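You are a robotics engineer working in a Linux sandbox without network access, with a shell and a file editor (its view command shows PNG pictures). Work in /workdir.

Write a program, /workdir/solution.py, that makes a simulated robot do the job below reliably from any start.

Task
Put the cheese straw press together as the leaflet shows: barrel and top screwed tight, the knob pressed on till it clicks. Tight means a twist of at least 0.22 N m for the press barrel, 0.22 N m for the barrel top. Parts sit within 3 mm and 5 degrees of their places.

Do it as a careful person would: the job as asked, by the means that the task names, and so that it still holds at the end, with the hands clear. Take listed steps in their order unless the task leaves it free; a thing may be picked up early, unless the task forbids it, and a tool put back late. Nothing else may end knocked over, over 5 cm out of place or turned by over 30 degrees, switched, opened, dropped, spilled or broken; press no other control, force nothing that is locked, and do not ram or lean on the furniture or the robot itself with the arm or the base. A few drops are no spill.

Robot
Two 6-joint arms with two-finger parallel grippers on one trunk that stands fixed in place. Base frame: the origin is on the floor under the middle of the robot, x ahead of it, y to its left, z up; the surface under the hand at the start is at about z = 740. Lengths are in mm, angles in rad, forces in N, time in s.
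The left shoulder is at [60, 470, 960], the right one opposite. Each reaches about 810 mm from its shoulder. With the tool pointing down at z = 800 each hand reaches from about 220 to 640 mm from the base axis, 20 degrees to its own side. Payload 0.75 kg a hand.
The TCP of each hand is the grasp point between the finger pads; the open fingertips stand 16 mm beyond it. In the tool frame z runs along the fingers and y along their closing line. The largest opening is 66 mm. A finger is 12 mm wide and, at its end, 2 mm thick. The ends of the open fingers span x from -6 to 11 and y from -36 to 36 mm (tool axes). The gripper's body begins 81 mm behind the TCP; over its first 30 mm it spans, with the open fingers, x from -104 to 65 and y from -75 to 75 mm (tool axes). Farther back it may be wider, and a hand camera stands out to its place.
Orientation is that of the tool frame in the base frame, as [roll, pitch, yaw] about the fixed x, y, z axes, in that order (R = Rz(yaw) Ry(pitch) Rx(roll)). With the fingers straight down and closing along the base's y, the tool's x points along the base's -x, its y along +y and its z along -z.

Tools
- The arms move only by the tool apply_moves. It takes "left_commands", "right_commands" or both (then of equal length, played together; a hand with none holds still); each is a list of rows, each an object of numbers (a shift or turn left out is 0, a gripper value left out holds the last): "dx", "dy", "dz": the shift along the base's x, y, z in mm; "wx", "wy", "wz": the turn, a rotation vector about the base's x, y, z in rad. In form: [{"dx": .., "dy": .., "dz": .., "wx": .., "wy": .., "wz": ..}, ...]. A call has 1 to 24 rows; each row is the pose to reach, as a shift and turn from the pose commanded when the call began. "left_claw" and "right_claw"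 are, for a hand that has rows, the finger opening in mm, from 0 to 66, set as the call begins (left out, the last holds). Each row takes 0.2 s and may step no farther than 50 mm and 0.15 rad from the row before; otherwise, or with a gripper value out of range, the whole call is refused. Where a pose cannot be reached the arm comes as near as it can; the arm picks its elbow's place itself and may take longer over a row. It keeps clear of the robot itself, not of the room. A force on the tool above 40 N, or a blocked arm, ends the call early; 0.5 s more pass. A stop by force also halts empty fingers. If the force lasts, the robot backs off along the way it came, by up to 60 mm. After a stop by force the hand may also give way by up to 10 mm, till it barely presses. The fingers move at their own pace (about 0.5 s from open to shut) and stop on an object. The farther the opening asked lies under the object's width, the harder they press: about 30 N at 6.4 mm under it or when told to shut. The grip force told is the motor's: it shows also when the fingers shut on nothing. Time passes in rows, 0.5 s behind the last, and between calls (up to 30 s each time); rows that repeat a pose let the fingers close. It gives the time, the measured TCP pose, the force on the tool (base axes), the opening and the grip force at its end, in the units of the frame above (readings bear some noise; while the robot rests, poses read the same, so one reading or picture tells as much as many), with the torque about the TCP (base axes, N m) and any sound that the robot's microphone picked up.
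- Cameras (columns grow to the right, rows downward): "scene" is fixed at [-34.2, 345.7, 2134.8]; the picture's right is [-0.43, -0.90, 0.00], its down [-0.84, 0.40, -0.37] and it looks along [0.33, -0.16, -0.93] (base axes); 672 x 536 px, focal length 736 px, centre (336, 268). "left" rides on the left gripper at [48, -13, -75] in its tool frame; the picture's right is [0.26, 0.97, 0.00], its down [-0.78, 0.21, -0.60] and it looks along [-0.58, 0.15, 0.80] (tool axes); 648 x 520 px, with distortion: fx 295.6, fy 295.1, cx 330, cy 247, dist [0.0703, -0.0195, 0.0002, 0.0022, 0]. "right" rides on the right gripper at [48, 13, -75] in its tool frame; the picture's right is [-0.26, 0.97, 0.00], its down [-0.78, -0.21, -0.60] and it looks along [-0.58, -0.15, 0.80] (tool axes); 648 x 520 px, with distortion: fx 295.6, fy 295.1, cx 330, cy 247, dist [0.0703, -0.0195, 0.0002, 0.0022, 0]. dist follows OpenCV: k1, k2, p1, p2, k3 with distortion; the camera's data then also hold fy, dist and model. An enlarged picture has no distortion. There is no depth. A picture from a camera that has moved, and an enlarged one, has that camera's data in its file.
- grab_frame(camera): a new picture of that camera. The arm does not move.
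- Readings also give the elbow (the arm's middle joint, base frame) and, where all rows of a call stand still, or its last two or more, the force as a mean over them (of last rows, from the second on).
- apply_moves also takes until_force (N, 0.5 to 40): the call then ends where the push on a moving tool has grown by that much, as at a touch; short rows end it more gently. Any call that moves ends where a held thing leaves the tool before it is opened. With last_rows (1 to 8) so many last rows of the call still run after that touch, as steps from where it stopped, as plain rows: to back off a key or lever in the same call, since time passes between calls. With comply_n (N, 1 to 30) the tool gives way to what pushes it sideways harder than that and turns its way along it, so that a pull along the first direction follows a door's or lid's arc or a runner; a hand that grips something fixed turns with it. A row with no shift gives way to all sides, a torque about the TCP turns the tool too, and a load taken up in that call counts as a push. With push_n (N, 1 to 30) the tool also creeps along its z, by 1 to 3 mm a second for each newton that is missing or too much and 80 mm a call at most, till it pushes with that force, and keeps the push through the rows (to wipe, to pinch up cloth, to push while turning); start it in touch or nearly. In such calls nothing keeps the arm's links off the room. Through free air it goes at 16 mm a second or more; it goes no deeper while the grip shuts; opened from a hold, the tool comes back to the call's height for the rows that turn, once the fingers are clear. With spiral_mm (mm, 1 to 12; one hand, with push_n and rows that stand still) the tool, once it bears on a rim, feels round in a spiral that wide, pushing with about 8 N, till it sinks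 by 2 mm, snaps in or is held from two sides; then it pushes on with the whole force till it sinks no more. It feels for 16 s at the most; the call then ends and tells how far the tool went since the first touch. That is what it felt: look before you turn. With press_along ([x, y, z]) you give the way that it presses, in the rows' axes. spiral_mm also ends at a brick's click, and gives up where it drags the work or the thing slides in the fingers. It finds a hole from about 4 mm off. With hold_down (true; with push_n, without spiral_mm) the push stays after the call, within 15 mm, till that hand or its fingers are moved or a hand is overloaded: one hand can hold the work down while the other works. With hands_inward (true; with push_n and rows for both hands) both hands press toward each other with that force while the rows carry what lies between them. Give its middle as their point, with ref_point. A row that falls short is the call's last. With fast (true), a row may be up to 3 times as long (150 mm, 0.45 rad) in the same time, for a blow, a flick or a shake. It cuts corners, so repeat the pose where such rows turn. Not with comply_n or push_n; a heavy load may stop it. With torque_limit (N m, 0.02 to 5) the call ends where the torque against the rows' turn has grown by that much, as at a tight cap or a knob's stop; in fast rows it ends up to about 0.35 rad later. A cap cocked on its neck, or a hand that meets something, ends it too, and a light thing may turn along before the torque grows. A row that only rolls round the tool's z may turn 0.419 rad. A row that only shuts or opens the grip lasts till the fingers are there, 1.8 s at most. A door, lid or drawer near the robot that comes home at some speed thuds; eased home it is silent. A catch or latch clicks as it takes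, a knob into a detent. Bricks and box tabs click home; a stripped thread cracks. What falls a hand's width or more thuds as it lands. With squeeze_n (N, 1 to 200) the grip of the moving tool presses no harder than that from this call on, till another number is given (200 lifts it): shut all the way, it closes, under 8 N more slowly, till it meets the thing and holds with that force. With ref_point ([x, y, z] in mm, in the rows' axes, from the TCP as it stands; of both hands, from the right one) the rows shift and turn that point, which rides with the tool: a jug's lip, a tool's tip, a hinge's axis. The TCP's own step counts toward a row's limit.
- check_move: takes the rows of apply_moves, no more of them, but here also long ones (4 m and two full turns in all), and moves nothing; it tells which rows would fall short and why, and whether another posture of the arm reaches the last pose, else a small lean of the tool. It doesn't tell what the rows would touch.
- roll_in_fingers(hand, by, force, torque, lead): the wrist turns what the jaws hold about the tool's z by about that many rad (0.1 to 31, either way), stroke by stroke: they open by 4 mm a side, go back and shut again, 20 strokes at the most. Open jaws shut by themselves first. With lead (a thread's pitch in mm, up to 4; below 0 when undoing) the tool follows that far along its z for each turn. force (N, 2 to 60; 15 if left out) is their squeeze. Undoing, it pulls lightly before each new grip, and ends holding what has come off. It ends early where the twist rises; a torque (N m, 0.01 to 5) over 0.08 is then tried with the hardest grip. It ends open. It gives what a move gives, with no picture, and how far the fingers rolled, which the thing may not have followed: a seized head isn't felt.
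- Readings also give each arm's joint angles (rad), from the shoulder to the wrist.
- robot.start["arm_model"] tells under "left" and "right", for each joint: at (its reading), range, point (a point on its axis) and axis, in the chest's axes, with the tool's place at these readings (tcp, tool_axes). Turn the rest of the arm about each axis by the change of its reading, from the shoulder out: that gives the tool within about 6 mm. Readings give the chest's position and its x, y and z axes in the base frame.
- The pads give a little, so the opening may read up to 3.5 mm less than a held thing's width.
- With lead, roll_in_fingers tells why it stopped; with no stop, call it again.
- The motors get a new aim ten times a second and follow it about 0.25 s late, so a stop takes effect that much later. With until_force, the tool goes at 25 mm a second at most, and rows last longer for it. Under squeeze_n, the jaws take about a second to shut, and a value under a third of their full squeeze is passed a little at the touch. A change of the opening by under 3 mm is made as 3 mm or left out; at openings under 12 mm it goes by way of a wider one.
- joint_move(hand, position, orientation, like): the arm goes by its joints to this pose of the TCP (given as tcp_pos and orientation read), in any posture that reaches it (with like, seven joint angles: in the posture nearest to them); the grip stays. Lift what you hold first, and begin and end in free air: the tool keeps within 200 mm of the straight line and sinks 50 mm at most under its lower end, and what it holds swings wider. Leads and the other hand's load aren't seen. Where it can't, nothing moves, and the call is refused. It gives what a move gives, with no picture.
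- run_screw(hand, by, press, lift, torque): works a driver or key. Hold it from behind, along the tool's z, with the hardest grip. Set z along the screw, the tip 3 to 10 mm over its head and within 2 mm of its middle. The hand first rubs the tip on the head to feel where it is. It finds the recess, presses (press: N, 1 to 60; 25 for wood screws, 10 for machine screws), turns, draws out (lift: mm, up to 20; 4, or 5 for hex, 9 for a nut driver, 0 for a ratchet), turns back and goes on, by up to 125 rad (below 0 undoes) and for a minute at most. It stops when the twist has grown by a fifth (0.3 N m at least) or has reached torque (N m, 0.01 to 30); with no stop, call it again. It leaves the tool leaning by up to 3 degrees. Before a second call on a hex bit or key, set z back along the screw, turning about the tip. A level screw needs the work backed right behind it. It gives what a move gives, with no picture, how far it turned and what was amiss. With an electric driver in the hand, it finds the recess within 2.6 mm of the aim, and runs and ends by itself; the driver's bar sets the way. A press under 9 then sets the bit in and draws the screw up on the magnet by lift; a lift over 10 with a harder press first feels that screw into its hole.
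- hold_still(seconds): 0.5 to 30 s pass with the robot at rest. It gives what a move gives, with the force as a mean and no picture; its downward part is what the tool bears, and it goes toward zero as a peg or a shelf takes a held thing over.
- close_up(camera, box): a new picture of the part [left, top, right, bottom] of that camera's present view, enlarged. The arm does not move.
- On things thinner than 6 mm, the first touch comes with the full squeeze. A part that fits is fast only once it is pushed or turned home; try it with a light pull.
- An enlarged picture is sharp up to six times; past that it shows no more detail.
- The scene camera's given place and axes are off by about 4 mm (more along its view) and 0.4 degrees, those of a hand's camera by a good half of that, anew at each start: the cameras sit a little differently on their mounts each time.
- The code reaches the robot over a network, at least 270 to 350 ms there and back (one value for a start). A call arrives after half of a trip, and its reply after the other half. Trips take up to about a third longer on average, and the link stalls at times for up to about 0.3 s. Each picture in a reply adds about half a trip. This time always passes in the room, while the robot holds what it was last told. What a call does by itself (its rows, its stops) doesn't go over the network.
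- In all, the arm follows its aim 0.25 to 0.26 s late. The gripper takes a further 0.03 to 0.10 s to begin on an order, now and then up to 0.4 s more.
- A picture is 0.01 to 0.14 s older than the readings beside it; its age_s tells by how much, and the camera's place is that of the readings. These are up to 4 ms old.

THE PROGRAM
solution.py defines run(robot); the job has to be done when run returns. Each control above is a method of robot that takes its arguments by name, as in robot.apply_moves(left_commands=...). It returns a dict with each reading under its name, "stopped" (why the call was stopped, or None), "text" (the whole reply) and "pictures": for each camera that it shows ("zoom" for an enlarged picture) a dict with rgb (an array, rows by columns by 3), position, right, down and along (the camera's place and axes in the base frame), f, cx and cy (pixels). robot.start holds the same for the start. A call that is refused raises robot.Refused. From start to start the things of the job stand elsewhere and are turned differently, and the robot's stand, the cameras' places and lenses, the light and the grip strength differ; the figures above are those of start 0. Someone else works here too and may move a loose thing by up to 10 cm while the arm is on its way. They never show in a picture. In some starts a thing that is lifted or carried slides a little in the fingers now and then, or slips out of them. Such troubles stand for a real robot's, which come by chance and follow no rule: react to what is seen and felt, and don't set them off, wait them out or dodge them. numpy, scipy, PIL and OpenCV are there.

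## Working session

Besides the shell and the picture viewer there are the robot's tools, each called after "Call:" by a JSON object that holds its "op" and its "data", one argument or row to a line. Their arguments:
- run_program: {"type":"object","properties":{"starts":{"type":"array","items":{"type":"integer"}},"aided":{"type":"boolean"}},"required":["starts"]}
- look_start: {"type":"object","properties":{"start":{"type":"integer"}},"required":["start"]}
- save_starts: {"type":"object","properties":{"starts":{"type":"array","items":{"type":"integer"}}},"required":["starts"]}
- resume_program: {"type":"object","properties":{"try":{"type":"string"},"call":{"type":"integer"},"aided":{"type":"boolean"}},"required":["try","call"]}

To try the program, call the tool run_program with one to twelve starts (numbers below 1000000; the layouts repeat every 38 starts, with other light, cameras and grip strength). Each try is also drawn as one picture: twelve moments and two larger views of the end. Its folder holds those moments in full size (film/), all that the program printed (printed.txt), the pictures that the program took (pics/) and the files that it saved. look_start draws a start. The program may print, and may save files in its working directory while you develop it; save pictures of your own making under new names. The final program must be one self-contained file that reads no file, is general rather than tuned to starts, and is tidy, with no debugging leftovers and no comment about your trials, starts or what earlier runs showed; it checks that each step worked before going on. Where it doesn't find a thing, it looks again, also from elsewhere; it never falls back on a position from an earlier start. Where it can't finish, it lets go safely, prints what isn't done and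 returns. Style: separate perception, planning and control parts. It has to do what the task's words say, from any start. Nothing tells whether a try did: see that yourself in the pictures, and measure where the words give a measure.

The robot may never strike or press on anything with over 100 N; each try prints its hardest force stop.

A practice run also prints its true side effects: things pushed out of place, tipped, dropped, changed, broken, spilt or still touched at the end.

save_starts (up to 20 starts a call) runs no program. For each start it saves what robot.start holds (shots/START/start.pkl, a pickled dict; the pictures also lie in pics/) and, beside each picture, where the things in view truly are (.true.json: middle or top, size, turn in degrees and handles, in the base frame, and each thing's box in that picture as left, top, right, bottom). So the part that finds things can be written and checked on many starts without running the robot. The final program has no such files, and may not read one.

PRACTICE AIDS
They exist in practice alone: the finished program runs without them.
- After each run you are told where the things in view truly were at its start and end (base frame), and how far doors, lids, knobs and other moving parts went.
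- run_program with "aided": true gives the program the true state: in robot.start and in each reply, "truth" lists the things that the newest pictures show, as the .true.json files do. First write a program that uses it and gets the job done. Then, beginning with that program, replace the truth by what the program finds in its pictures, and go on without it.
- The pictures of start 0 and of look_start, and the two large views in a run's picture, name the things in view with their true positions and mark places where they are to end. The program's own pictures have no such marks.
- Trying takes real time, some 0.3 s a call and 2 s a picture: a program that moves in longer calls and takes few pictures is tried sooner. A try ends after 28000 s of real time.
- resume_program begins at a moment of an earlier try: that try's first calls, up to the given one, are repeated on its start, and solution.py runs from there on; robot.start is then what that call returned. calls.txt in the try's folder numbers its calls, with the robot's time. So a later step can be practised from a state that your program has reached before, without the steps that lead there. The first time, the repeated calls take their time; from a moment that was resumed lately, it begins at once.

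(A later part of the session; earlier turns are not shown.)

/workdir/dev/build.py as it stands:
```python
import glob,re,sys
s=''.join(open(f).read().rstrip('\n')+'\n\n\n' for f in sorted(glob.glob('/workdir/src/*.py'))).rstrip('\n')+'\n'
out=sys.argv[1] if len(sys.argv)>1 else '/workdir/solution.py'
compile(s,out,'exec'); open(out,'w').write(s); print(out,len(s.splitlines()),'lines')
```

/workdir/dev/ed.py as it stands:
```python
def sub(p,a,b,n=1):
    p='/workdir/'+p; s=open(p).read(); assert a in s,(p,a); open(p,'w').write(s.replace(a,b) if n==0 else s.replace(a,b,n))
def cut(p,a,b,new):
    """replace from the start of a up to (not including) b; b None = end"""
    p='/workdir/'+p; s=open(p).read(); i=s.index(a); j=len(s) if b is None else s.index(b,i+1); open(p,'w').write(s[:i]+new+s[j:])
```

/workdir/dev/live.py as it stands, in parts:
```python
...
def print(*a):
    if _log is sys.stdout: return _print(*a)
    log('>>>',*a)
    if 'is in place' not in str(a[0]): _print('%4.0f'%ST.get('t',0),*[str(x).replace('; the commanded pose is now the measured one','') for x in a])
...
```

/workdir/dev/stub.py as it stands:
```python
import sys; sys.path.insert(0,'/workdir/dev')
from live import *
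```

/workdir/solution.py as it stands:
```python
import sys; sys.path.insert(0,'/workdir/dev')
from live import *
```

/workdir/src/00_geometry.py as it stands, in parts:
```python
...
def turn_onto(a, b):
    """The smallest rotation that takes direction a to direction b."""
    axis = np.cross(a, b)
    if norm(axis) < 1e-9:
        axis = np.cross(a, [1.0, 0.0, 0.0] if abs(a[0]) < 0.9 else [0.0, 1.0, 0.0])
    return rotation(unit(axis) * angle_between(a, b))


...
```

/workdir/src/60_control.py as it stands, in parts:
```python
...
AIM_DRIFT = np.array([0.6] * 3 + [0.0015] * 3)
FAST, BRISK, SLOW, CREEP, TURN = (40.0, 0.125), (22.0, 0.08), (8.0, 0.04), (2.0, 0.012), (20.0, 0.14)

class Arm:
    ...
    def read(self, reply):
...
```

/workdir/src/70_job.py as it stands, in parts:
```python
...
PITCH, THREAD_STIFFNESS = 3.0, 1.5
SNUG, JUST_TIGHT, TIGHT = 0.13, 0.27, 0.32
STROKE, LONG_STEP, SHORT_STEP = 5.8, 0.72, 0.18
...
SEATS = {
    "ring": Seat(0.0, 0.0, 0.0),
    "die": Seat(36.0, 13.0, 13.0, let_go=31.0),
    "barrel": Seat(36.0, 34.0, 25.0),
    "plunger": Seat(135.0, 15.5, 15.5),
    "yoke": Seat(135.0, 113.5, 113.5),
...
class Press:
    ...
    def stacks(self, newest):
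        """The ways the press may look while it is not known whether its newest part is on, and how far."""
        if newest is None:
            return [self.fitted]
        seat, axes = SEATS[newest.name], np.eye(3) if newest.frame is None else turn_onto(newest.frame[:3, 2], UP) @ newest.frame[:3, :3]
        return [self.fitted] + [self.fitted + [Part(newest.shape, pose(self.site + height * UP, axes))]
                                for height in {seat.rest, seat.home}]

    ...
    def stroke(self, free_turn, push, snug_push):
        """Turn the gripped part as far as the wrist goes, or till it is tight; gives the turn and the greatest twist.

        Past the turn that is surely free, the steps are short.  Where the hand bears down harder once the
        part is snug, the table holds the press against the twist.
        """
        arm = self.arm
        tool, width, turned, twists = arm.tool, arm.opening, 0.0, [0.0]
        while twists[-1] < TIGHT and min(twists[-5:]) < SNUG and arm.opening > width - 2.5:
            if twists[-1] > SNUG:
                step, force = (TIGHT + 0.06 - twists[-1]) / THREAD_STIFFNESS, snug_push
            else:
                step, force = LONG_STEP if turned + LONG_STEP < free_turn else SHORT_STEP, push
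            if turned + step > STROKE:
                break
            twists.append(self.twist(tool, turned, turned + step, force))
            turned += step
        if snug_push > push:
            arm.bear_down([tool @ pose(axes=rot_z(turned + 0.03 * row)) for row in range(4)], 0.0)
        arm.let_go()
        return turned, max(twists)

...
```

```bash
cd /workdir; cat src/50_routes.py src/55_grasps.py
```

```text
# ======================================================================================
# Planning: clearance, routes and places to look from
# ======================================================================================

SIGHT = unit([-0.3, 0.0, 0.95])
WRIST_GAP, STRAIGHT_WRIST = 0.3, 0.2


class Space:
    """The room that one arm, with what it holds, has among given obstacles."""

    def __init__(self, arm, obstacles, opening=None, load=None):
        self.kin, self.obstacles = arm.kin, obstacles
        self.balls = hand_balls(arm.hand, arm.opening if opening is None else opening)
        if load is not None:
            self.balls = np.vstack([self.balls, np.c_[load, np.zeros(len(load))]])

    def clearance(self, path, obstacles=None):
        """The smallest gap, for each set of joints on a path."""
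        upper, fore, hand = map(np.array, zip(*(arm_balls(self.kin, q, self.balls) for q in path)))
        balls = np.concatenate([upper[:, 3:], fore, hand], axis=1)
        gaps = [(obstacle.distance(balls[..., :3]) - balls[..., 3]).min(axis=1) for obstacle in obstacles or self.obstacles]
        own = np.linalg.norm(hand[:, :, None, :3] - upper[:, None, :, :3], axis=-1)
        gaps.append((own - hand[:, :, None, 3] - upper[:, None, :, 3]).min(axis=(1, 2)))
        return np.min(gaps, axis=0)

    def is_free(self, path, margin):
        """Whether a path keeps the margin, which may be less only on the way from and to its ends."""
        tips = np.array([self.kin.forward(q)[:3, 3] for q in path])
        gaps = self.clearance(path)
        ramps = [gaps[end] - 1.5 + 0.2 * np.linalg.norm(tips - tips[end], axis=1) for end in (0, -1)]
        return bool(np.all(gaps >= np.minimum(margin, np.minimum(*ramps))))


def postures(kin, tool, near):
    """The usable ways to reach a pose, the one nearest to given joints first."""
    found = []
    for side in (1.0, -1.0):
        joints = kin.solve(tool, np.array([0.0, 0.0, 0.0, 0.0, side, 0.0]))
        if (joints is not None and kin.room(joints).min() > 0.03 and joints[2] > 0.42
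                and abs(joints[4]) > WRIST_GAP and abs(joints[3]) < 2.0):
            found.append(joints)
    return sorted(found, key=lambda joints: travel_cost(near, joints))


def travel_cost(a, b):
    return float(np.abs(a - b) @ [1.0, 1.0, 1.0, 0.6, 0.6, 0.25]) + 2.0 * (a[4] * b[4] < 0)


def straight_path(kin, begin, goal):
    """Joints along the straight way from given joints to a pose; None where the arm cannot follow it."""
    first = kin.forward(begin)
    step = difference(first, goal)
    count = int(max(norm(step[:3]) / 10.0, norm(step[3:]) / 0.06)) + 1
    path = [begin]
    for k in range(count):
        joints = kin.solve(blend(first, goal, (k + 1) / count), path[-1])
        if (joints is None or kin.room(joints).min() < 0.0 or np.abs(joints - path[-1]).max() > 0.3
                or abs(joints[4]) < min(0.7 * STRAIGHT_WRIST, abs(begin[4]))):
            return None
        path.append(joints)
    return path[1:]


def joint_path(begin, end):
    """Even steps between two sets of joints; the wrist does not roll while it is nearly straight."""
    count = int(np.max(np.abs(end - begin) / [0.04, 0.04, 0.05, 0.1, 0.08, 0.15])) + 1
    path = np.linspace(begin, end, count + 1)[1:]
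    bent = np.abs(path[:, 4]) > WRIST_GAP - 0.05
    if bent.any():
        path[:, [3, 5]] = begin[[3, 5]] + np.outer(np.cumsum(bent) / bent.sum(), (end - begin)[[3, 5]])
    return list(path)


def raised(kin, joints, rise):
    """A path that goes up by so much, drawing in towards the shoulder where the reach asks for it."""
    if rise == 0.0:
        return []
    tool = kin.forward(joints)
    inward = unit((kin.shoulder - tool[:3, 3]) * [1.0, 1.0, 0.0])
    for share in (0.0, 0.3, 0.7):
        path = straight_path(kin, joints, shifted(tool, rise * (UP + share * inward)))
        if path is not None and path[-1][2] > min(0.35, joints[2]) and min(abs(q[4]) for q in path) > STRAIGHT_WRIST:
            return path
    return None


def plan_route(space, begin, end, margin=28.0):
    """A free path between two sets of joints: the lowest one that goes up, across and down."""
    kin = space.kin
    rises = sorted(itertools.product((0.0, 40.0, 90.0, 160.0, 240.0), repeat=2), key=sum)
    ups = {rise: raised(kin, begin, rise) for rise, _ in rises}
    downs = {rise: raised(kin, end, rise) for rise, _ in rises}
    detours = np.random.default_rng(0).normal(size=(8, 6)) * [0.3, 0.25, 0.25, 0.0, 0.0, 0.0] + [0, -0.45, 0.15, 0, 0, 0]
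    for wanted in (margin, margin / 2.0):
        for detour in (None, *detours):
            for first, last in rises if detour is None else rises[::6]:
                if ups[first] is None or downs[last] is None:
                    continue
                head, tail = [begin] + ups[first], downs[last][::-1] + [end]
                stops = [head[-1], tail[0]]
                if detour is not None:
                    stops.insert(1, np.clip((head[-1] + tail[0]) / 2.0 + detour, kin.low + 0.4, kin.high - 0.4))
                    stops[1][4] = math.copysign(max(abs(stops[1][4]), WRIST_GAP), stops[1][4])
                path = head + [q for a, b in zip(stops, stops[1:]) for q in joint_path(a, b)] + tail[1:]
                if space.is_free(path, wanted):
                    return path[1:]
    return None


def bearing(kin, point):
    return math.atan2(point[1] - kin.shoulder[1], point[0] - kin.shoulder[0])


def aimed_tool(kin, axes, target, distance):
    """The tool pose with these axes whose camera has the target in the part of its view that is free."""
    return pose(target - axes @ (SIGHT * distance + kin.mount[:3, 3]), axes)


def vantages(space, near, target, distance, tilts=(0.0, 0.25, 0.5, 0.75, -0.25), swings=(0.0, 0.5, -0.5, 1.0, -1.0)):
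    """Free joints from which the hand's camera sees a target, the plainest first."""
    for swing, tilt in sorted(itertools.product(swings, tilts), key=lambda pair: abs(pair[0]) + abs(pair[1] - tilts[0])):
        axes = tool_axes(bearing(space.kin, target) + swing, tilt)
        for joints in postures(space.kin, aimed_tool(space.kin, axes, target, distance), near):
            if space.clearance([joints])[0] > 22.0:
                yield joints


def leaflet_stations(space, sheet, count, seed):
    """Joints, as unlike each other as can be, from which the hand's camera sees the leaflet."""
    random = np.random.default_rng(seed)
    choices = []
    for _ in range(6000):
        target = transform(sheet, [random.uniform(-90.0, 90.0), random.uniform(110.0, 190.0), 0.0])
        axes = tool_axes(random.uniform(-1.3, 1.7), random.uniform(0.2, 1.5), random.uniform(-math.pi, math.pi))
        if (axes @ SIGHT) @ sheet[:3, 2] > -0.55:
            continue
        joints = space.kin.solve(aimed_tool(space.kin, axes, target, random.uniform(280.0, 540.0)))
        if (joints is not None and space.kin.room(joints).min() > 0.3 and joints[4] > 0.4 and abs(joints[3]) < 1.5
                and space.clearance([joints])[0] > 40.0):
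            choices.append(joints)
            if len(choices) == 70:
                break
    if len(choices) < count:
        raise Trouble("there is no room to look at the leaflet")
    spots = np.array(choices) * [2.5, 2.0, 2.0, 1.2, 1.5, 0.6]
    chosen = [0]
    while len(chosen) < count:
        chosen.append(int(cdist(spots, spots[chosen]).min(axis=1).argmax()))
    return sorted((choices[k] for k in chosen), key=lambda joints: joints[5] - joints[3])


def resting_joints(arm, obstacles, eye):
    """A folded posture off the table in which the arm hides least of it from the scene camera."""
    x, y, z = np.meshgrid(np.arange(280.0, 830.0, 60.0), np.arange(-350.0, 700.0, 60.0), (TABLE_Z, TABLE_Z + 150.0))
    watched = np.stack([x, y, z], axis=-1)[(z == TABLE_Z) | ((x > 680.0) & (y > -50.0) & (y < 520.0))]
    space = Space(arm, obstacles, 66.0)
    choices = [np.array([waist, lift, bend, 0.0, 1.55, 0.0]) for waist in (-0.9, -0.45, 0.0, 0.45)
               for lift, bend in ((-0.45, 1.95), (-0.6, 2.25))]
    choices = [joints for joints, gap in zip(choices, space.clearance(choices)) if gap > 25.0]
    return min(choices, key=lambda joints: 4.0 * joints[0] + np.sum(
        Balls(np.vstack(arm_balls(arm.kin, joints, space.balls))).hides(watched, eye)))


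# ======================================================================================
# Planning: grasps, and places to set parts down
# ======================================================================================

DOWN_REACH = (290.0, 524.0)
STAND_OFF, LIFT, BERTH = 70.0, 45.0, 20.0
STANDING_LEANS, LYING_LEANS = (0.0, 0.3, 0.55, 0.8, 1.0), (0.8, 0.95, 1.1, 1.25, 1.4)
ANY_LEANS = np.arange(0.4, 2.81, 0.2)


class Grip:
    """A part's width, and the heights on its axis at which the pads take it.

    There is one height for fitting it, some for moving it, and one for when it is upside down.
    Its weight is at the height of its balance.
    """

    def __init__(self, width, fitting, moving, balance, upturned=None, upturned_width=None):
        self.width, self.fitting, self.moving, self.balance = width, fitting, moving, balance
        self.upturned, self.upturned_width = upturned, upturned_width or width


GRIPS = {
    "ring": Grip(58.6, 27.0, (26.0, 20.0), 18.0, 9.0),
    "die": Grip(47.6, 14.0, (11.0, 13.0), 5.0, 1.0),
    "barrel": Grip(48.2, 100.0, (55.0, 40.0, 102.0), 57.0, 11.0),
    "plunger": Grip(10.0, 130.0, (60.0, 35.0, 85.0, 115.0, 145.0), 60.0, 6.0, 40.2),
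    "yoke": Grip(59.8, 9.5, (10.0, 11.5), 5.0),
    "top": Grip(58.0, 14.0, (12.0, 14.0), 10.0, 3.0),
    "collar": Grip(26.0, 15.0, (11.0, 13.5), 9.0),
    "knob": Grip(39.8, 25.0, (22.0,), 20.0, 3.0, 22.0),
}


class Aim:
    """A tool pose, the straight way (a shift) back from it, and what speaks against it.

    Once it is checked, it also has its arm, and the joints at the far end of that way.
    """

    def __init__(self, cost, tool, back, **notes):
        self.cost, self.tool, self.back, self.notes = cost, tool, back, notes
        self.arm = self.before = None


def posture_cost(joints, near):
    return (0.3 * travel_cost(near, joints) + 0.5 * abs(joints[3]) + 0.1 * abs(joints[5])
            + 2.0 * max(0.0, 0.75 - joints[2]) + 2.0 * max(0.0, 0.6 - abs(joints[4])))


def best_aim(arm, aims, space, shun=(), margin=0.4, usable=None):
    """The cheapest aim that the arm can go to through a space, best at some distance from things to shun."""
    ranked = cheapest_first((aim.cost + posture_cost(joints, arm.joints), aim, joints) for aim in aims
                            for joints in postures(arm.kin, aim.tool, arm.joints))
    best = None
    for cost, aim, joints in ranked[:400]:
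        if best is not None and cost >= best.cost:
            break
        if space.clearance([joints])[0] < margin:
            continue
        path = straight_path(arm.kin, joints, shifted(aim.tool, aim.back))
        if path is None or path[-1][2] < 0.33 or min(abs(q[4]) for q in path) < WRIST_GAP - 0.05:
            continue
        path = [joints] + path[::-2]
        if space.clearance(path).min() < margin or (usable is not None and not usable(aim)):
            continue
        if shun:
            cost += 0.3 * max(0.0, 12.0 - space.clearance(path, shun).min())
        if best is None or cost < best.cost:
            best = Aim(cost, aim.tool, aim.back, **aim.notes)
            best.arm, best.before = arm, path[1]
    return best


def squared_frame(part, kin):
    """The part's pose, spun so that its y axis is level, or the other way up if it is alike both ways."""
    frame = part.turned_over if part.name in ("collar", "yoke") and part.tilt > math.pi / 2.0 else part.frame
    if part.shape.wings is not None:
        return frame
    axis = frame[:3, 2]
    if abs(axis[2]) > 0.94:
        turn = rot_z(bearing(kin, part.middle)) @ rot_y(math.pi * (axis[2] < 0.0))
        return pose(frame[:3, 3], turn_onto(turn[:, 2], axis) @ turn)
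    return pose(frame[:3, 3], rot_z(math.atan2(axis[1], axis[0])) @ rot_y(math.acos(axis[2])))


def grasp_aims(part, kin, leans, heights, width, turns=None):
    """Ways to close the fingers across a part's axis, leaning by so much from straight along it."""
    frames = [squared_frame(part, kin)]
    if part.name == "collar" and abs(frames[0][2, 2]) < 0.5:
        frames.append(Part(part.shape, frames[0]).turned_over)
    if turns is None:
        turns = (np.radians([0, 20, -20, 40, -40, 180, 160, 200, 140, 220]) if part.shape.wings is not None
                 else np.radians(np.arange(0, 360, 15)))
    for frame, lean, height, turn, roll in itertools.product(frames, leans, heights, turns, (0.0, math.pi)):
        axes = tool_axes(turn, lean, roll)
        local = pose(UP * height - axes @ PAD, axes)
        tool = frame @ local
        if tool[2, 2] < -0.25 and (roll == 0.0 or abs(math.sin(lean)) > 0.01):
            slope = abs(frame[2, 2])
            cost = (2.5 * slope * abs(math.sin(lean)) + 5.0 * abs(tool[2, 1]) + 0.5 * (1.0 + tool[2, 2])
                    + 0.03 * (1.0 - slope) * abs(height - GRIPS[part.name].balance) + 0.2 * heights.index(height)
                    + (part.shape.wings is not None) * abs(math.sin(turn)))
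            yield Aim(cost, tool, -STAND_OFF * tool[:3, 2], hold=inverse(local), height=height, width=width,
                      kind=(lean, height, roll))


def skewed(aims):
    """Grasps of a lying part, also spun a little about the vertical; the closing fingers swing the part along."""
    for aim in aims:
        pad = transform(aim.tool, PAD)
        for spin in (0.0, 0.2, -0.2, 0.4, -0.4) if abs(aim.tool[2, 1]) < 0.55 else (0.0,):
            tool = pose(pad, rot_z(spin)) @ shifted(aim.tool, -pad)
            yield Aim(aim.cost + 4.0 * abs(spin), tool, rot_z(spin) @ aim.back, **aim.notes)


def opening_for(width):
    return min(66.0, width + 16.0)


def upright_tool(tool, hold, place):
    """The tool pose, as like a given one as can be, that has the held part upright with its foot at a place."""
    axes = turn_onto(tool[:3, :3] @ hold[:3, 2], UP) @ tool[:3, :3]
    return pose(place - axes @ hold[:3, 3], axes)


def placing_aims(kin, hold, place, back, cost=0.0, count=16):
    """The ways, spun about the vertical, to have a held part upright with its foot at a place."""
    closing = hold[1, :3]
    first = bearing(kin, place) + math.pi / 2.0 - math.atan2(closing[1], closing[0])
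    for spin in first + np.arange(count) * 2.0 * math.pi / count:
        yield Aim(cost, pose(place, rot_z(spin)) @ inverse(hold), back, place=place)


def level_reach(kin, points):
    return np.linalg.norm((points - kin.shoulder)[..., :2], axis=-1)


def free_spots(world, part, kin, others, farthest=DOWN_REACH[1]):
    """Flat and free places for a part, best where a hand can take it from above, and what speaks against each."""
    spots = table_grid(TABLE_Z, np.maximum(world.table_low + [55.0, 120.0], [285.0, -450.0]),
                       (620.0, world.table_high[1] - 150.0), 18.0).reshape(-1, 3)
    edge = world.board_gap(spots)
    spots[edge < 0.0, 2] += BOARD_SIZE[2]
    reach = level_reach(kin, spots)
    room = np.min([other.distance(spots + height * UP) - 35.0 * (other.rims[:, 2].max() > TABLE_Z + 90.0)
                   for other in others for height in (8.0, 40.0)] + [world.leaflet.distance(spots + 20.0 * UP) - 40.0], axis=0)
    room -= part.shape.span
    good = (reach > DOWN_REACH[0]) & (reach < farthest) & (np.abs(edge) > part.shape.radius + 14.0) & (room > 28.0)
    cost = (0.003 * np.linalg.norm(spots - part.middle, axis=1) + 0.03 * np.maximum(0.0, 70.0 - room)
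            + 0.02 * np.maximum(0.0, 60.0 - np.abs(edge)) + 0.5 * (edge < 0.0)
            + 0.008 * np.maximum(0.0, world.table_low[0] + 130.0 - spots[:, 0])
            + 0.02 * np.maximum(0.0, reach - DOWN_REACH[1]))
    return cheapest_first(zip(cost[good], spots[good]))


def cheapest_first(entries):
    return sorted(entries, key=lambda entry: entry[0])


def plan_standing(arm, hold, spots, space, shun=()):
    """How an arm can stand a part, held in this way, on one of some spots, and draw its fingers back."""
    def can_leave(aim):
        return bool(postures(arm.kin, shifted(aim.tool, -50.0 * aim.tool[:3, 2]), arm.joints))

    longest = 595.0 + arm.kin.HAND * math.hypot(hold[2, 0], hold[2, 1])
    spots = [entry for entry in spots if level_reach(arm.kin, entry[1]) < longest]
    spots = spots[:24] + spots[24::len(spots) // 32 + 1]
    for first in range(0, len(spots), 8):
        aims = [aim for cost, spot in spots[first:first + 8] for aim in placing_aims(arm.kin, hold, spot, LIFT * UP, cost, 12)]
        best = best_aim(arm, aims, space, shun, usable=can_leave)
        if best is not None:
            return best
    return None


def laying_aims(world, part, hold, spots, others):
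    """Ways to put a held part on its side, or else upside down, flat and clear of others over some spots."""
    shape, roll = part.shape, rot_z(-math.atan2(hold[2, 1], hold[2, 0]))
    for tilt, turn in itertools.product((shape.lying, math.pi), np.arange(16) * math.pi / 8.0):
        axes = rot_z(turn) @ rot_y(tilt) @ roll
        for cost, spot in spots[::len(spots) // 30 + 1] if axes[2] @ hold[2, :3] < -0.25 else ():
            foot = spot - axes[:, 2] * GRIPS[part.name].balance
            laid = Part(shape, pose([foot[0], foot[1], spot[2] - (shape.rims @ axes[2]).min()], axes))
            rims = laid.rims[::3]
            room = min(other.distance(rims).min() for other in [*others, world.leaflet])
            edge = world.board_gap(rims) * math.copysign(1.0, world.board_gap(spot))
            if room > 25.0 and edge.min() > 6.0 and world.on_table(rims, 45.0).all():
                yield Aim(0.5 * cost + 0.03 * max(0.0, 70.0 - room) + 5.0 * (tilt == math.pi),
                          laid.frame @ inverse(hold), LIFT * UP, laid=laid)


def holder_aims(kin, site):
    """Ways for a hand to hold the barrel from the side, under its flange."""
    for swing, tilt, height in itertools.product(np.linspace(-0.9, 0.9, 13), (1.5, 1.42), (82.0, 76.0, 88.0)):
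        axes = tool_axes(bearing(kin, site) + swing, tilt)
        yield Aim(abs(swing) + 3.0 * (1.5 - tilt) + 0.05 * abs(height - 82.0),
                  pose(site + height * UP - axes @ PAD, axes), -STAND_OFF * axes[:, 2], height=height)


def taking_aims(frame, giving_tool, grip):
    """Ways to take a part by its top from a hand that holds its foot, with the fingers crosswise."""
    closing = frame[:3, :3].T @ giving_tool[:3, 1]
    for turn in math.atan2(closing[1], closing[0]) + np.array([0.0, math.pi]):
        local = pose(UP * grip.fitting - tool_axes(turn) @ PAD, tool_axes(turn))
        yield Aim(0.0, frame @ local, STAND_OFF * frame[:3, 2], hold=inverse(local), height=grip.fitting, width=grip.width)


def giving_aims(hold, taker):
    """Ways to hold a part out in the air between the arms, its top towards the taker."""
    for x, z, side, spin in itertools.product((370.0, 300.0, 440.0), (1050.0, 1130.0), (0.0, 0.4, -0.4), range(12)):
        axis = heading(side + math.copysign(math.pi / 2.0, taker.kin.shoulder[1]))
        frame = pose([x, 0.0, z], turn_onto(UP, axis) @ rot_z(spin * math.pi / 6.0))
        tool = frame @ inverse(hold)
        yield Aim(abs(side) + abs(x - 370.0) / 300.0 + (z - 1050.0) / 300.0, tool, -STAND_OFF * tool[:3, 2], frame=frame)
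```

```bash
cd /workdir; python - <<'E'
import sys; sys.path.insert(0,'dev')
from ed import *
sub('src/70_job.py','SNUG, JUST_TIGHT, TIGHT = 0.13, 0.27, 0.32','STIFFENING, SNUG, JUST_TIGHT, TIGHT = 0.085, 0.13, 0.28, 0.32')
sub('src/70_job.py','''            else:
                step, force = LONG_STEP if turned + LONG_STEP < free_turn else SHORT_STEP, push
''','''            elif turned + LONG_STEP < free_turn:
                step, force = LONG_STEP, push
            else:
                step, force = SHORT_STEP * (0.6 if twists[-1] > STIFFENING else 1.0), push
''')
E
cat src/30_views.py src/35_calibration.py src/40_outline.py
```

```text
# ======================================================================================
# Perception: pictures
# ======================================================================================

MASK_STEP = 4
EDGE_STEP = 0.035
SHADE_AXES = np.array([[1 / 3, 1 / 3, 1 / 3], [1.6, -1.6, 0.0], [0.0, -1.2, 1.2]], np.float32)


class View:
    """An undistorted picture and the best known pose of the camera that took it."""

    def __init__(self, picture, camera, nominal=None, joints=None):
        self.rgb = np.asarray(picture["rgb"], np.uint8)
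        self.size = np.array(self.rgb.shape[1::-1])
        self.focal = float(picture["f"])
        self.centre = np.array([picture["cx"], picture["cy"]]) - 0.5
        self.camera = camera
        self.joints = joints
        self.read_frame = picture_pose(picture)
        self.frame = self.read_frame
        self.tool = None
        self.doubt = 2.0 if camera == "scene" else 0.6
        if nominal is not None:
            self.drift = inverse(nominal.forward(joints) @ nominal.read_mount) @ self.read_frame
            self.drift = nominal.read_mount @ self.drift @ inverse(nominal.read_mount)
        self.covered = np.zeros(self.size[::-1] // MASK_STEP + 1, np.uint8)
        self.wood = None
        self._shades, self._grain = {}, {}

    @property
    def eye(self):
        return self.frame[:3, 3]

    def project(self, points, frame=None):
        frame = self.frame if frame is None else frame
        local = (np.asarray(points, float) - frame[:3, 3]) @ frame[:3, :3]
        depth = np.maximum(local[..., 2:], 1e-3)
        return local[..., :2] / depth * self.focal + self.centre

    def rays(self, pixels, frame=None):
        frame = self.frame if frame is None else frame
        flat = (np.asarray(pixels, float) - self.centre) / self.focal
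        return flat @ frame[:3, :2].T + frame[:3, 2]

    def on_plane(self, pixels, origin, normal, frame=None):
        frame = self.frame if frame is None else frame
        rays = self.rays(pixels, frame)
        return frame[:3, 3] + rays * ((origin - frame[:3, 3]) @ normal / (rays @ normal))[..., None]

    def inside(self, pixels, border=0.0):
        return np.all((pixels >= border) & (pixels <= self.size - 1 - border), axis=-1)

    def cover(self, corners):
        """Leave out what a convex body takes up in the picture."""
        if np.all((corners - self.eye) @ self.frame[:3, 2] > 1.0):
            pixels = np.clip(self.project(corners) / MASK_STEP, -3e4, 3e4).round().astype(np.int32)
            cv2.fillConvexPoly(self.covered, cv2.convexHull(pixels), 1)

    def cover_balls(self, balls):
        turns = np.linspace(0.0, 2 * math.pi, 14, endpoint=False)
        circle = np.stack([np.cos(turns), np.sin(turns), 0.0 * turns], axis=1)
        for ball in balls:
            self.cover(ball[:3] + (ball[3] + 12.0) * circle @ turn_onto(UP, ball[:3] - self.eye).T)

    def sees(self, points, screens=(), border=3.0):
        """Which points lie in the free part of the picture with none of the screens in front of them."""
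        pixels = self.project(points)
        seen = self.inside(pixels, border)
        column, row = np.round(pixels[seen] / MASK_STEP).astype(int).T
        seen[seen] = self.covered[row, column] == 0
        for screen in screens:
            if seen.any():
                seen[seen] = ~screen.hides(points[seen], self.eye)
        return seen

    def scale_at(self, point):
        """Pixels per mm."""
        return self.focal / max(float((point - self.eye) @ self.frame[:3, 2]), 1.0)

    def shades(self, level=0):
        """Lightness, redness and blueness on a scale of ratios, halved level times."""
        if level not in self._shades:
            if level == 0:
                self._shades[0] = cv2.transform(np.log(self.rgb.astype(np.float32) + 20.0), SHADE_AXES)
            else:
                self._shades[level] = cv2.pyrDown(self.shades(level - 1))
        return self._shades[level]

    def grain(self, level):
        """The cosine and sine of twice the direction across the edges, faded where there are none."""
        if level not in self._grain:
            du, dv = (cv2.Sobel(self.shades(level), cv2.CV_32F, *order, scale=0.125) for order in ((1, 0), (0, 1)))
            uu, uv, vv = (np.sum(a * b, axis=-1) for a, b in ((du, du), (du, dv), (dv, dv)))
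            grain = np.dstack([uu - vv, 2.0 * uv]) / (uu + vv + EDGE_STEP ** 2)[..., None]
            self._grain[level] = cv2.GaussianBlur(grain, (0, 0), 0.6)
        return self._grain[level]


def sample(image, pixels, border=cv2.BORDER_REPLICATE):
    """The image's values at a two-dimensional array of pixel positions."""
    grid = np.ascontiguousarray(np.clip(pixels, -3e4, 3e4), np.float32)
    return cv2.remap(image, grid, None, cv2.INTER_LINEAR, borderMode=border)


def cover_fingers(view, opening):
    for side in (1.0, -1.0):
        view.cover(transform(view.tool, (FINGER_HULL + [0.0, opening / 2.0, 0.0]) * [1.0, side, 1.0]))


def place_view(view, kin):
    """Correct a hand camera's read pose by the arm's known errors."""
    view.tool = kin.forward(view.joints) @ view.drift
    view.frame = view.tool @ kin.mount


def lens_of(picture):
    matrix = np.array([[picture["f"], 0.0, picture["cx"] - 0.5],
                       [0.0, picture.get("fy", picture["f"]), picture["cy"] - 0.5], [0.0, 0.0, 1.0]])
    return matrix, np.asarray(picture.get("dist", np.zeros(5)), float)


def undistorted(picture):
    matrix, distortion = lens_of(picture)
    square = matrix.copy()
    square[0, 0] = square[1, 1] = matrix[0, 0] * max(1.0, 1.01 + 1.9 * distortion[0] + 3.6 * distortion[1])
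    rgb = cv2.undistort(np.asarray(picture["rgb"], np.uint8), matrix, distortion, None, square)
    return dict(picture, rgb=rgb, f=square[0, 0])


def zoom_box(picture, points, margin):
    """The part of a camera's view that holds points given in the camera's frame."""
    size = np.array(np.shape(picture["rgb"])[1::-1], float)
    depth = np.maximum(points[:, 2:], 20.0)
    flat = np.clip(np.vstack([points[:, :2] - margin, points[:, :2] + margin]) / np.vstack([depth, depth]), -1.3, 1.3)
    pixels = cv2.projectPoints(np.c_[flat, np.ones(len(flat))], np.zeros(3), np.zeros(3), *lens_of(picture))[0][:, 0]
    low, high = np.clip(pixels.min(axis=0), 0, size), np.clip(pixels.max(axis=0), 0, size)
    span = size * np.clip(np.max((high - low) / size), 1 / 6, 1.0)
    corner = np.clip((low + high - span) / 2, 0, size - span)
    return [int(round(v)) for v in (*corner, *(corner + span))]


# ======================================================================================
# Perception: calibrating the arms and cameras on the leaflet's print
# ======================================================================================

LEAFLET_WIDTH, LEAFLET_LENGTH, LEAFLET_DEPTH = 420.0, 305.0, 195.0
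LEAFLET_LEAN = math.radians(30.0)
ARM_SPREAD = np.array([0.015, 0.007, 0.007, 0.04, 0.035, 0.045] + [2.5, 2.5, 1.5, 0.006, 0.006, 0.001]
                      + [2.2, 2.2, 3.5] + [0.004] * 3)
SCENE_SPREAD = np.array([4.0, 4.0, 8.0, 0.007, 0.007, 0.007])
VIEW_SPREAD = np.array([0.12] * 3 + [0.0003] * 3)


def leaflet_frame(x, y, yaw=0.0, lean=LEAFLET_LEAN):
    """Origin in the middle of the foot; x to the reader's right, y up the page, z to the reader."""
    back = heading(yaw)
    right, up = np.cross(back, UP), back * math.sin(lean) + UP * math.cos(lean)
    return pose([x, y, TABLE_Z], np.stack([right, up, np.cross(right, up)], axis=1))


def page_grid(sheet, left, right, bottom, top, step=1.0):
    u, v = np.meshgrid(np.arange(left, right, step), np.arange(top, bottom, -step))
    return transform(sheet, np.stack([u, v, np.zeros_like(u)], axis=-1))


def page_picture(view, grid):
    """The grey picture as it falls on the page, with its light evened out."""
    gray = cv2.cvtColor(view.rgb, cv2.COLOR_RGB2GRAY)
    gray = sample(gray, view.project(grid)).astype(np.float32)
    paper = cv2.GaussianBlur(cv2.dilate(gray, np.ones((15, 15), np.uint8)), (0, 0), 9)
    return np.clip(230.0 * gray / np.maximum(paper, 60.0), 0, 255).astype(np.uint8)


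def guess_leaflet(view):
    """Where a page that faces the robot holds the most print in the scene picture."""
    best = (-1.0, None)
    for x in np.arange(560.0, 800.0, 30.0):
        grid = page_grid(leaflet_frame(x, 200.0), -750, 750, 0, LEAFLET_LENGTH, 2.0)
        page = page_picture(view, grid).astype(np.float32)
        ink = (np.abs(page - cv2.GaussianBlur(page, (0, 0), 2)) > 12) & view.inside(view.project(grid))
        energy = np.convolve(ink.sum(axis=0), np.ones(int(LEAFLET_WIDTH / 2)), "same")
        if energy.max() > best[0]:
            best = (energy.max(), leaflet_frame(x, grid[0, int(energy.argmax()), 1]))
    return best[1]


def band_pass(gray, blur):
    gray = gray.astype(np.float32)
    return cv2.GaussianBlur(gray, (0, 0), blur) - cv2.GaussianBlur(gray, (0, 0), 5.0)


def follow_patches(first, second, corners, half=12, reach=4):
    """Where the patches round the first image's corners lie in the second, and how alike they are."""
    moved, likeness = corners.copy(), np.zeros(len(corners))
    for k, (u, v) in enumerate(corners.astype(int)):
        wide = half + reach
        score = cv2.matchTemplate(second[v - wide:v + wide + 1, u - wide:u + wide + 1],
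                                  first[v - half:v + half + 1, u - half:u + half + 1], cv2.TM_CCOEFF_NORMED)
        row, column = np.unravel_index(score.argmax(), score.shape)
        if 0 < row < 2 * reach and 0 < column < 2 * reach:
            s = score[row - 1:row + 2, column - 1:column + 2].astype(float)
            twist = (s[0, 0] + s[2, 2] - s[0, 2] - s[2, 0]) / 4
            curve = np.array([[s[1, 0] + s[1, 2] - 2 * s[1, 1], twist], [twist, s[0, 1] + s[2, 1] - 2 * s[1, 1]]])
            if np.linalg.eigvalsh(curve)[1] < -0.01:
                slope = np.array([s[1, 2] - s[1, 0], s[2, 1] - s[0, 1]]) / 2
                moved[k] += np.array([column, row]) - reach - np.linalg.solve(curve, slope)
                likeness[k] = s[1, 1]
    return moved, likeness


def match_print(reference, views, sheet):
    """Corners of the print in the reference view, and where each other view shows them."""
    grid = page_grid(sheet, -330, 330, -70, LEAFLET_LENGTH + 70)
    sift, matcher = cv2.SIFT_create(1200), cv2.BFMatcher()
    master = page_picture(reference, grid)
    master_keys, master_marks = sift.detectAndCompute(master, None)
    soft_master = band_pass(master, 1.7)
    corners = cv2.goodFeaturesToTrack(soft_master, 240, 0.01, 12, blockSize=11).reshape(-1, 2)
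    corners = corners[np.all((corners > 20) & (corners < np.array(master.shape[::-1]) - 20), axis=1)]

    def to_pixels(view, spots):
        return view.project(sample(grid.astype(np.float32), spots[None])[0])

    matches = []
    for view in views:
        page = page_picture(view, grid)
        keys, marks = sift.detectAndCompute(page, None)
        if marks is None or len(keys) < 20:
            continue
        pairs = [a for a, b in matcher.knnMatch(master_marks, marks, 2) if a.distance < 0.8 * b.distance]
        if len(pairs) < 15:
            continue
        warp, agree = cv2.findHomography(np.float32([master_keys[p.queryIdx].pt for p in pairs]),
                                         np.float32([keys[p.trainIdx].pt for p in pairs]), cv2.RANSAC, 3.0)
        if warp is None or agree.sum() < 15:
            continue
        aligned = cv2.warpPerspective(page, warp, page.shape[::-1], flags=cv2.INTER_LINEAR | cv2.WARP_INVERSE_MAP)
        moved, likeness = follow_patches(soft_master, band_pass(aligned, 1.3), corners)
        pixels = to_pixels(view, cv2.perspectiveTransform(moved[None], warp)[0])
        good = np.flatnonzero((likeness > 0.85) & view.inside(pixels, 8))
        if len(good) < 30:
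            continue
        agree = cv2.findHomography(corners[good], moved[good], cv2.RANSAC, 1.0)[1].ravel() > 0
        if agree.sum() >= 25:
            matches.append((view, to_pixels(reference, corners[good[agree]]), pixels[good[agree]]))
    return matches


def calibrate(reference, matches, kins, sheet):
    """Set the arms' errors so that all views agree on a flat page.

    Returns the scene camera's correction, the page's frame and the misfit that is left (pixels).
    """
    spread = np.concatenate([ARM_SPREAD, ARM_SPREAD, SCENE_SPREAD, [80.0, 0.3, 0.0005]]
                            + [VIEW_SPREAD] * len(matches))
    errors_of = {"left": slice(0, 18), "right": slice(18, 36)}
    shared = 45

    def unpack(scaled):
        values = scaled * spread
        for hand in HANDS:
            kins[hand].set_errors(values[errors_of[hand]])
        page = leaflet_frame(sheet[0, 3] + values[42], sheet[1, 3], values[43], LEAFLET_LEAN + values[44])
        return nudge(values[36:42]), page, values[shared:].reshape(-1, 6)

    def misfits(scaled):
        scene_error, page, slack = unpack(scaled)
        result = []
        for (view, seen_first, seen), own in zip(matches, slack):
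            place_view(view, kins[view.camera])
            spots = reference.on_plane(seen_first, page[:3, 3], page[:3, 2], reference.read_frame @ scene_error)
            result.append((view.project(spots, view.frame @ nudge(own)) - seen).ravel())
        return np.concatenate(result)

    starts = np.cumsum([0] + [2 * len(m[2]) for m in matches])
    scaled = np.zeros(len(spread))
    for noise in (20.0, 5.0, 1.0, 0.3, 0.2, 0.2, 0.2):
        misfit = misfits(scaled)
        jacobian = np.zeros((len(misfit), len(scaled)))
        for k in range(shared + 6):
            columns = [k] if k < shared else list(range(k, len(scaled), 6))
            probe = scaled.copy()
            probe[columns] += 1e-3
            change = (misfits(probe) - misfit) / 1e-3
            if k < shared:
                jacobian[:, k] = change
            else:
                for index, column in enumerate(columns):
                    jacobian[starts[index]:starts[index + 1], column] = change[starts[index]:starts[index + 1]]
        weight = 1.0 / (noise ** 2 + misfit ** 2 / 4.0)
        trust = np.ones(len(scaled))
        trust[shared:] = np.repeat(1.0 / np.maximum(1.0, np.sum(scaled[shared:].reshape(-1, 6) ** 2, axis=1) / 12.0), 6)
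        scaled -= np.linalg.solve(jacobian.T @ (jacobian * weight[:, None]) + np.diag(trust),
                                  jacobian.T @ (weight * misfit) + trust * scaled)
    misfit = float(np.median(np.abs(misfits(scaled))))
    return (*unpack(scaled)[:2], misfit)


def centre_leaflet(sheet, views):
    """Slide the page's frame sideways onto the pale band that the leaflet makes above the table."""
    grid = page_grid(sheet, -450, 450, 10, 110, 2.0)
    votes, counts = np.zeros(grid.shape[1]), np.full(grid.shape[1], 1e-6)
    for view in views:
        pixels = view.project(grid)
        colour = sample(view.rgb, pixels).astype(np.float32) + 10.0
        seen = view.inside(pixels) & (colour.max(axis=2) > 80)
        if seen[:, 180:270].mean() < 0.3:
            continue
        blueness = np.log(colour[..., 2] / colour[..., 0])
        paper = np.percentile(blueness[:, 180:270][seen[:, 180:270]], 60)
        votes += (seen & (blueness > paper - 0.2)).sum(axis=0)
        counts += seen.sum(axis=0)
    score = np.convolve(votes / counts, np.ones(int(LEAFLET_WIDTH / 2)), "same")
    return shifted(sheet, sheet[:3, 0] * (2.0 * int(score.argmax()) - 450.0))


def leaflet_corners(page):
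    """The corners of the page and of its stand, with a little to spare."""
    back = np.cross(UP, page[:3, 0])
    side, foot = page[:3, 0] * (LEAFLET_WIDTH / 2.0 + 12.0), page[:3, 3]
    cut = [foot - 6.0 * back, foot + (LEAFLET_DEPTH + 15.0) * back, foot + (LEAFLET_LENGTH + 10.0) * page[:3, 1]]
    return np.array([point + sign * side for point in cut for sign in (-1.0, 1.0)])


# ======================================================================================
# Perception: fitting a part's outline to pictures
# ======================================================================================

SEARCH_OFFSETS = np.arange(-7.0, 8.0)
ROD_RADIUS, ROD_BLUR = 5.2, 1.2


def outline(view, part, spacing, screens=()):
    """The part's edges that a view shows: points, tangents and weights."""
    points, tangents, weights = part.shape.edges(transform(inverse(part.frame), view.eye), spacing)
    points = transform(part.frame, points)
    seen = view.sees(points, screens)
    return points[seen], tangents[seen] @ part.frame[:3, :3].T, weights[seen]


def in_picture(view, points, tangents):
    """The pixels of edge points, and the directions across the edges there."""
    pixels = view.project(points)
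    along = view.project(points + 0.1 * tangents) - pixels
    return pixels, along[:, ::-1] * [1.0, -1.0] / np.maximum(np.linalg.norm(along, axis=1), 1e-9)[:, None]


def level_for(pixels):
    """The halving of a picture after which so many pixels have become about one."""
    return int(np.clip(round(math.log2(max(pixels, 1.0))), 0, 4))


def edges_across(view, pixels, across, level):
    """Along a short line across each point: the offsets (pixels) and strengths of the picture's edges."""
    step = 2.0 ** level
    lines = pixels[:, None] / step + across[:, None] * SEARCH_OFFSETS[:, None]
    along = across[:, None, ::-1] * [1.0, -1.0]
    left, middle, right = (sample(view.shades(level), lines + k * along) for k in (-1.5, 0.0, 1.5))
    shades = (left + middle + right) / 3.0
    slope = np.linalg.norm(shades[:, 2:] - shades[:, :-2], axis=-1) / 2.0
    skew = np.linalg.norm(right - left, axis=-1)[:, 2:-2] / 3.0
    before, peak, after = slope[:, :-2], slope[:, 1:-1], slope[:, 2:]
    offsets = SEARCH_OFFSETS[2:-2] + (after - before) / np.maximum(4.0 * peak - 2.0 * (before + after), 1e-6)
    strength = peak ** 2 / (peak ** 2 + 6.0 * skew ** 2 + EDGE_STEP ** 2)
    is_peak = (peak >= before) & (peak > after)
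    return np.where(is_peak, offsets, 0.0) * step, strength * is_peak


def pose_spread(shift, tilt, spin=0.3, axes=np.eye(3)):
    """The covariance of a pose from its spreads along and about some axes."""
    both = np.kron(np.eye(2), axes)
    return both @ np.diag(np.concatenate([np.ones(3) * shift, np.ones(2) * tilt, [spin]]) ** 2) @ both.T


class Fit:
    """A part's pose, moved from a guess until its outline lies on the edges in some views.

    The guess counts by its covariance, which is about the pivot (the part's middle unless given).
    Each view may lie aside by what its camera's pose is unsure of.  With a floor, the part's lowest
    point stays at that height.  A bright rod mirrors the table at its sides and looks too thin, so
    its edges are matched more loosely.
    """

    def __init__(self, part, views, spread, screens=(), pivot=None, floor=None):
        self.part = Part(part.shape, part.frame)
        self.guess, self.screens, self.floor = part.frame, screens, floor
        self.views = [view for view in views if view.inside(view.project(part.rims)).mean() > 0.15]
        self.pivot = np.array([0.0, 0.0, part.shape.height / 2.0]) if pivot is None else transform(inverse(part.frame), pivot)
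        self.slips = np.zeros((len(self.views), 2))
        self.trust = np.diag([0.0] * 6 + [(view.doubt * view.scale_at(part.middle)) ** -2.0
                                          for view in self.views for _ in "uv"])
        self.trust[:6, :6] = np.linalg.inv(spread)
        self.spread = spread
        self.score = self.seen = 0.0

    def settle(self, reaches, spacing=None):
        """One step for each reach (mm): how far from the model an edge is still taken for its own."""
        spacing = spacing or self.part.shape.size / 14.0
        for reach in reaches:
            self._step(reach, spacing)
        return self

    def _step(self, reach, spacing):
        frame = self.part.frame
        pivot = transform(frame, self.pivot)
        away = np.concatenate([pivot - transform(self.guess, self.pivot), difference(self.guess, frame)[3:], self.slips.ravel()])
        matrix, pull = self.trust.copy(), -self.trust @ away
        matched = total = 0.0
        for index, view in enumerate(self.views):
            points, tangents, weights = outline(view, self.part, spacing, self.screens)
            if len(points) == 0:
                continue
            pixels, across = in_picture(view, points, tangents)
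            scale = view.scale_at(self.part.middle)
            width = max(reach * scale, 0.9)
            offsets, strength = edges_across(view, pixels + self.slips[index], across, level_for(width / 1.7))
            thin = np.linalg.norm(transform(inverse(frame), points)[:, :2], axis=1) < ROD_RADIUS
            width = np.maximum(width, thin * ROD_BLUR * scale)
            claim = strength * np.exp(-0.5 * (offsets / width[:, None]) ** 2)
            found = claim.sum(axis=1) + 1e-9
            local = (points - view.eye) @ view.frame[:3, :3]
            gradient = np.c_[across, -np.sum(across * local[:, :2], axis=1) / local[:, 2]] @ view.frame[:3, :3].T
            gradient *= view.focal / local[:, 2:]
            rows = np.zeros((len(points), len(pull)))
            rows[:, :3], rows[:, 3:6] = gradient, np.cross(points - pivot, gradient)
            rows[:, 6 + 2 * index:8 + 2 * index] = across
            weighted = rows.T * (weights * found / (found + 0.25) * min(1.0, spacing / 4.0) / width ** 2)
            matrix += weighted @ rows
            pull += weighted @ (np.sum(claim * offsets, axis=1) / found)
            worth = min(scale, 2.0) * spacing
            matched, total = matched + worth * weights @ claim.max(axis=1), total + worth * weights.sum()
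        if self.floor is not None:
            lowest = min(self.part.rims, key=lambda point: point[2])
            row = np.concatenate([UP, np.cross(lowest - pivot, UP), 0.0 * self.slips.ravel()])
            matrix, pull = matrix + np.outer(row, row) / 0.5, pull + row * (self.floor - lowest[2]) / 0.5
        covariance = np.linalg.inv(matrix)
        step = covariance @ pull
        turn = rotation(step[3:6])
        self.part.frame = pose(pivot + step[:3] + turn @ (frame[:3, 3] - pivot), turn @ frame[:3, :3])
        self.slips += step[6:].reshape(-1, 2)
        self.spread, self.score, self.seen = covariance[:6, :6], matched / (total + 10.0), total
```

```bash
cd /workdir; cat > dev/unused.py <<'E'
import ast,sys,re,collections
src=open(sys.argv[1] if len(sys.argv)>1 else '/workdir/solution.py').read(); t=ast.parse(src)
loads=collections.Counter(); 
for n in ast.walk(t):
    if isinstance(n,ast.Name) and isinstance(n.ctx,ast.Load): loads[n.id]+=1
    if isinstance(n,ast.Attribute) and isinstance(n.ctx,ast.Load): loads[n.attr]+=1
for n in ast.walk(t):
    if isinstance(n,(ast.FunctionDef,ast.ClassDef)) and not loads[n.name] and n.name not in('run','__init__'): print('unused def',n.name)
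    if isinstance(n,ast.Name) and isinstance(n.ctx,ast.Store) and not loads[n.id] and n.id!='_': print('unused name',n.id,n.lineno)
    if isinstance(n,ast.Attribute) and isinstance(n.ctx,ast.Store) and not loads[n.attr]: print('unused attr',n.attr,n.lineno)
    if isinstance(n,ast.FunctionDef):
        used={m.id for m in ast.walk(n) if isinstance(m,ast.Name) and isinstance(m.ctx,ast.Load)}
        for a in n.args.args:
            if a.arg not in used and a.arg!='self': print('unused arg',n.name,a.arg)
        for m in ast.walk(n):
            if isinstance(m,ast.Name) and isinstance(m.ctx,ast.Store) and m.id not in used and m.id!='_': print('unused local',n.name,m.id)
import builtins
defined={n.name for n in ast.walk(t) if isinstance(n,(ast.FunctionDef,ast.ClassDef))}|{n.id for n in ast.walk(t) if isinstance(n,ast.Name) and isinstance(n.ctx,ast.Store)}|{n.arg for n in ast.walk(t) if isinstance(n,ast.arg)}|{(a.asname or a.name) for n in ast.walk(t) if isinstance(n,(ast.Import,ast.ImportFrom)) for a in n.names}|{n.name for n in ast.walk(t) if isinstance(n,ast.ExceptHandler)}
for n in ast.walk(t):
    if isinstance(n,ast.Name) and n.id not in defined and not hasattr(builtins,n.id): print('undefined',n.id,n.lineno)
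print('long',[i+1 for i,l in enumerate(src.splitlines()) if len(l)>130])
E
python dev/build.py; python dev/unused.py
```

```text
/workdir/solution.py 2828 lines
unused name TURN 1739
long [2491]
```

```bash
cd /workdir; python - <<'E'
import sys; sys.path.insert(0,'dev')
from ed import *
sub('src/60_control.py','FAST, BRISK, SLOW, CREEP, TURN = (40.0, 0.125), (22.0, 0.08), (8.0, 0.04), (2.0, 0.012), (20.0, 0.14)','FAST, BRISK, SLOW, CREEP = (40.0, 0.125), (22.0, 0.08), (8.0, 0.04), (2.0, 0.012)')
sub('src/70_job.py','''        seat, axes = SEATS[newest.name], np.eye(3) if newest.frame is None else turn_onto(newest.frame[:3, 2], UP) @ newest.frame[:3, :3]
''','''        seat = SEATS[newest.name]
        axes = np.eye(3) if newest.frame is None else turn_onto(newest.frame[:3, 2], UP) @ newest.frame[:3, :3]
''')
E
python dev/build.py; python dev/unused.py
```

```text
/workdir/solution.py 2829 lines
long []
```

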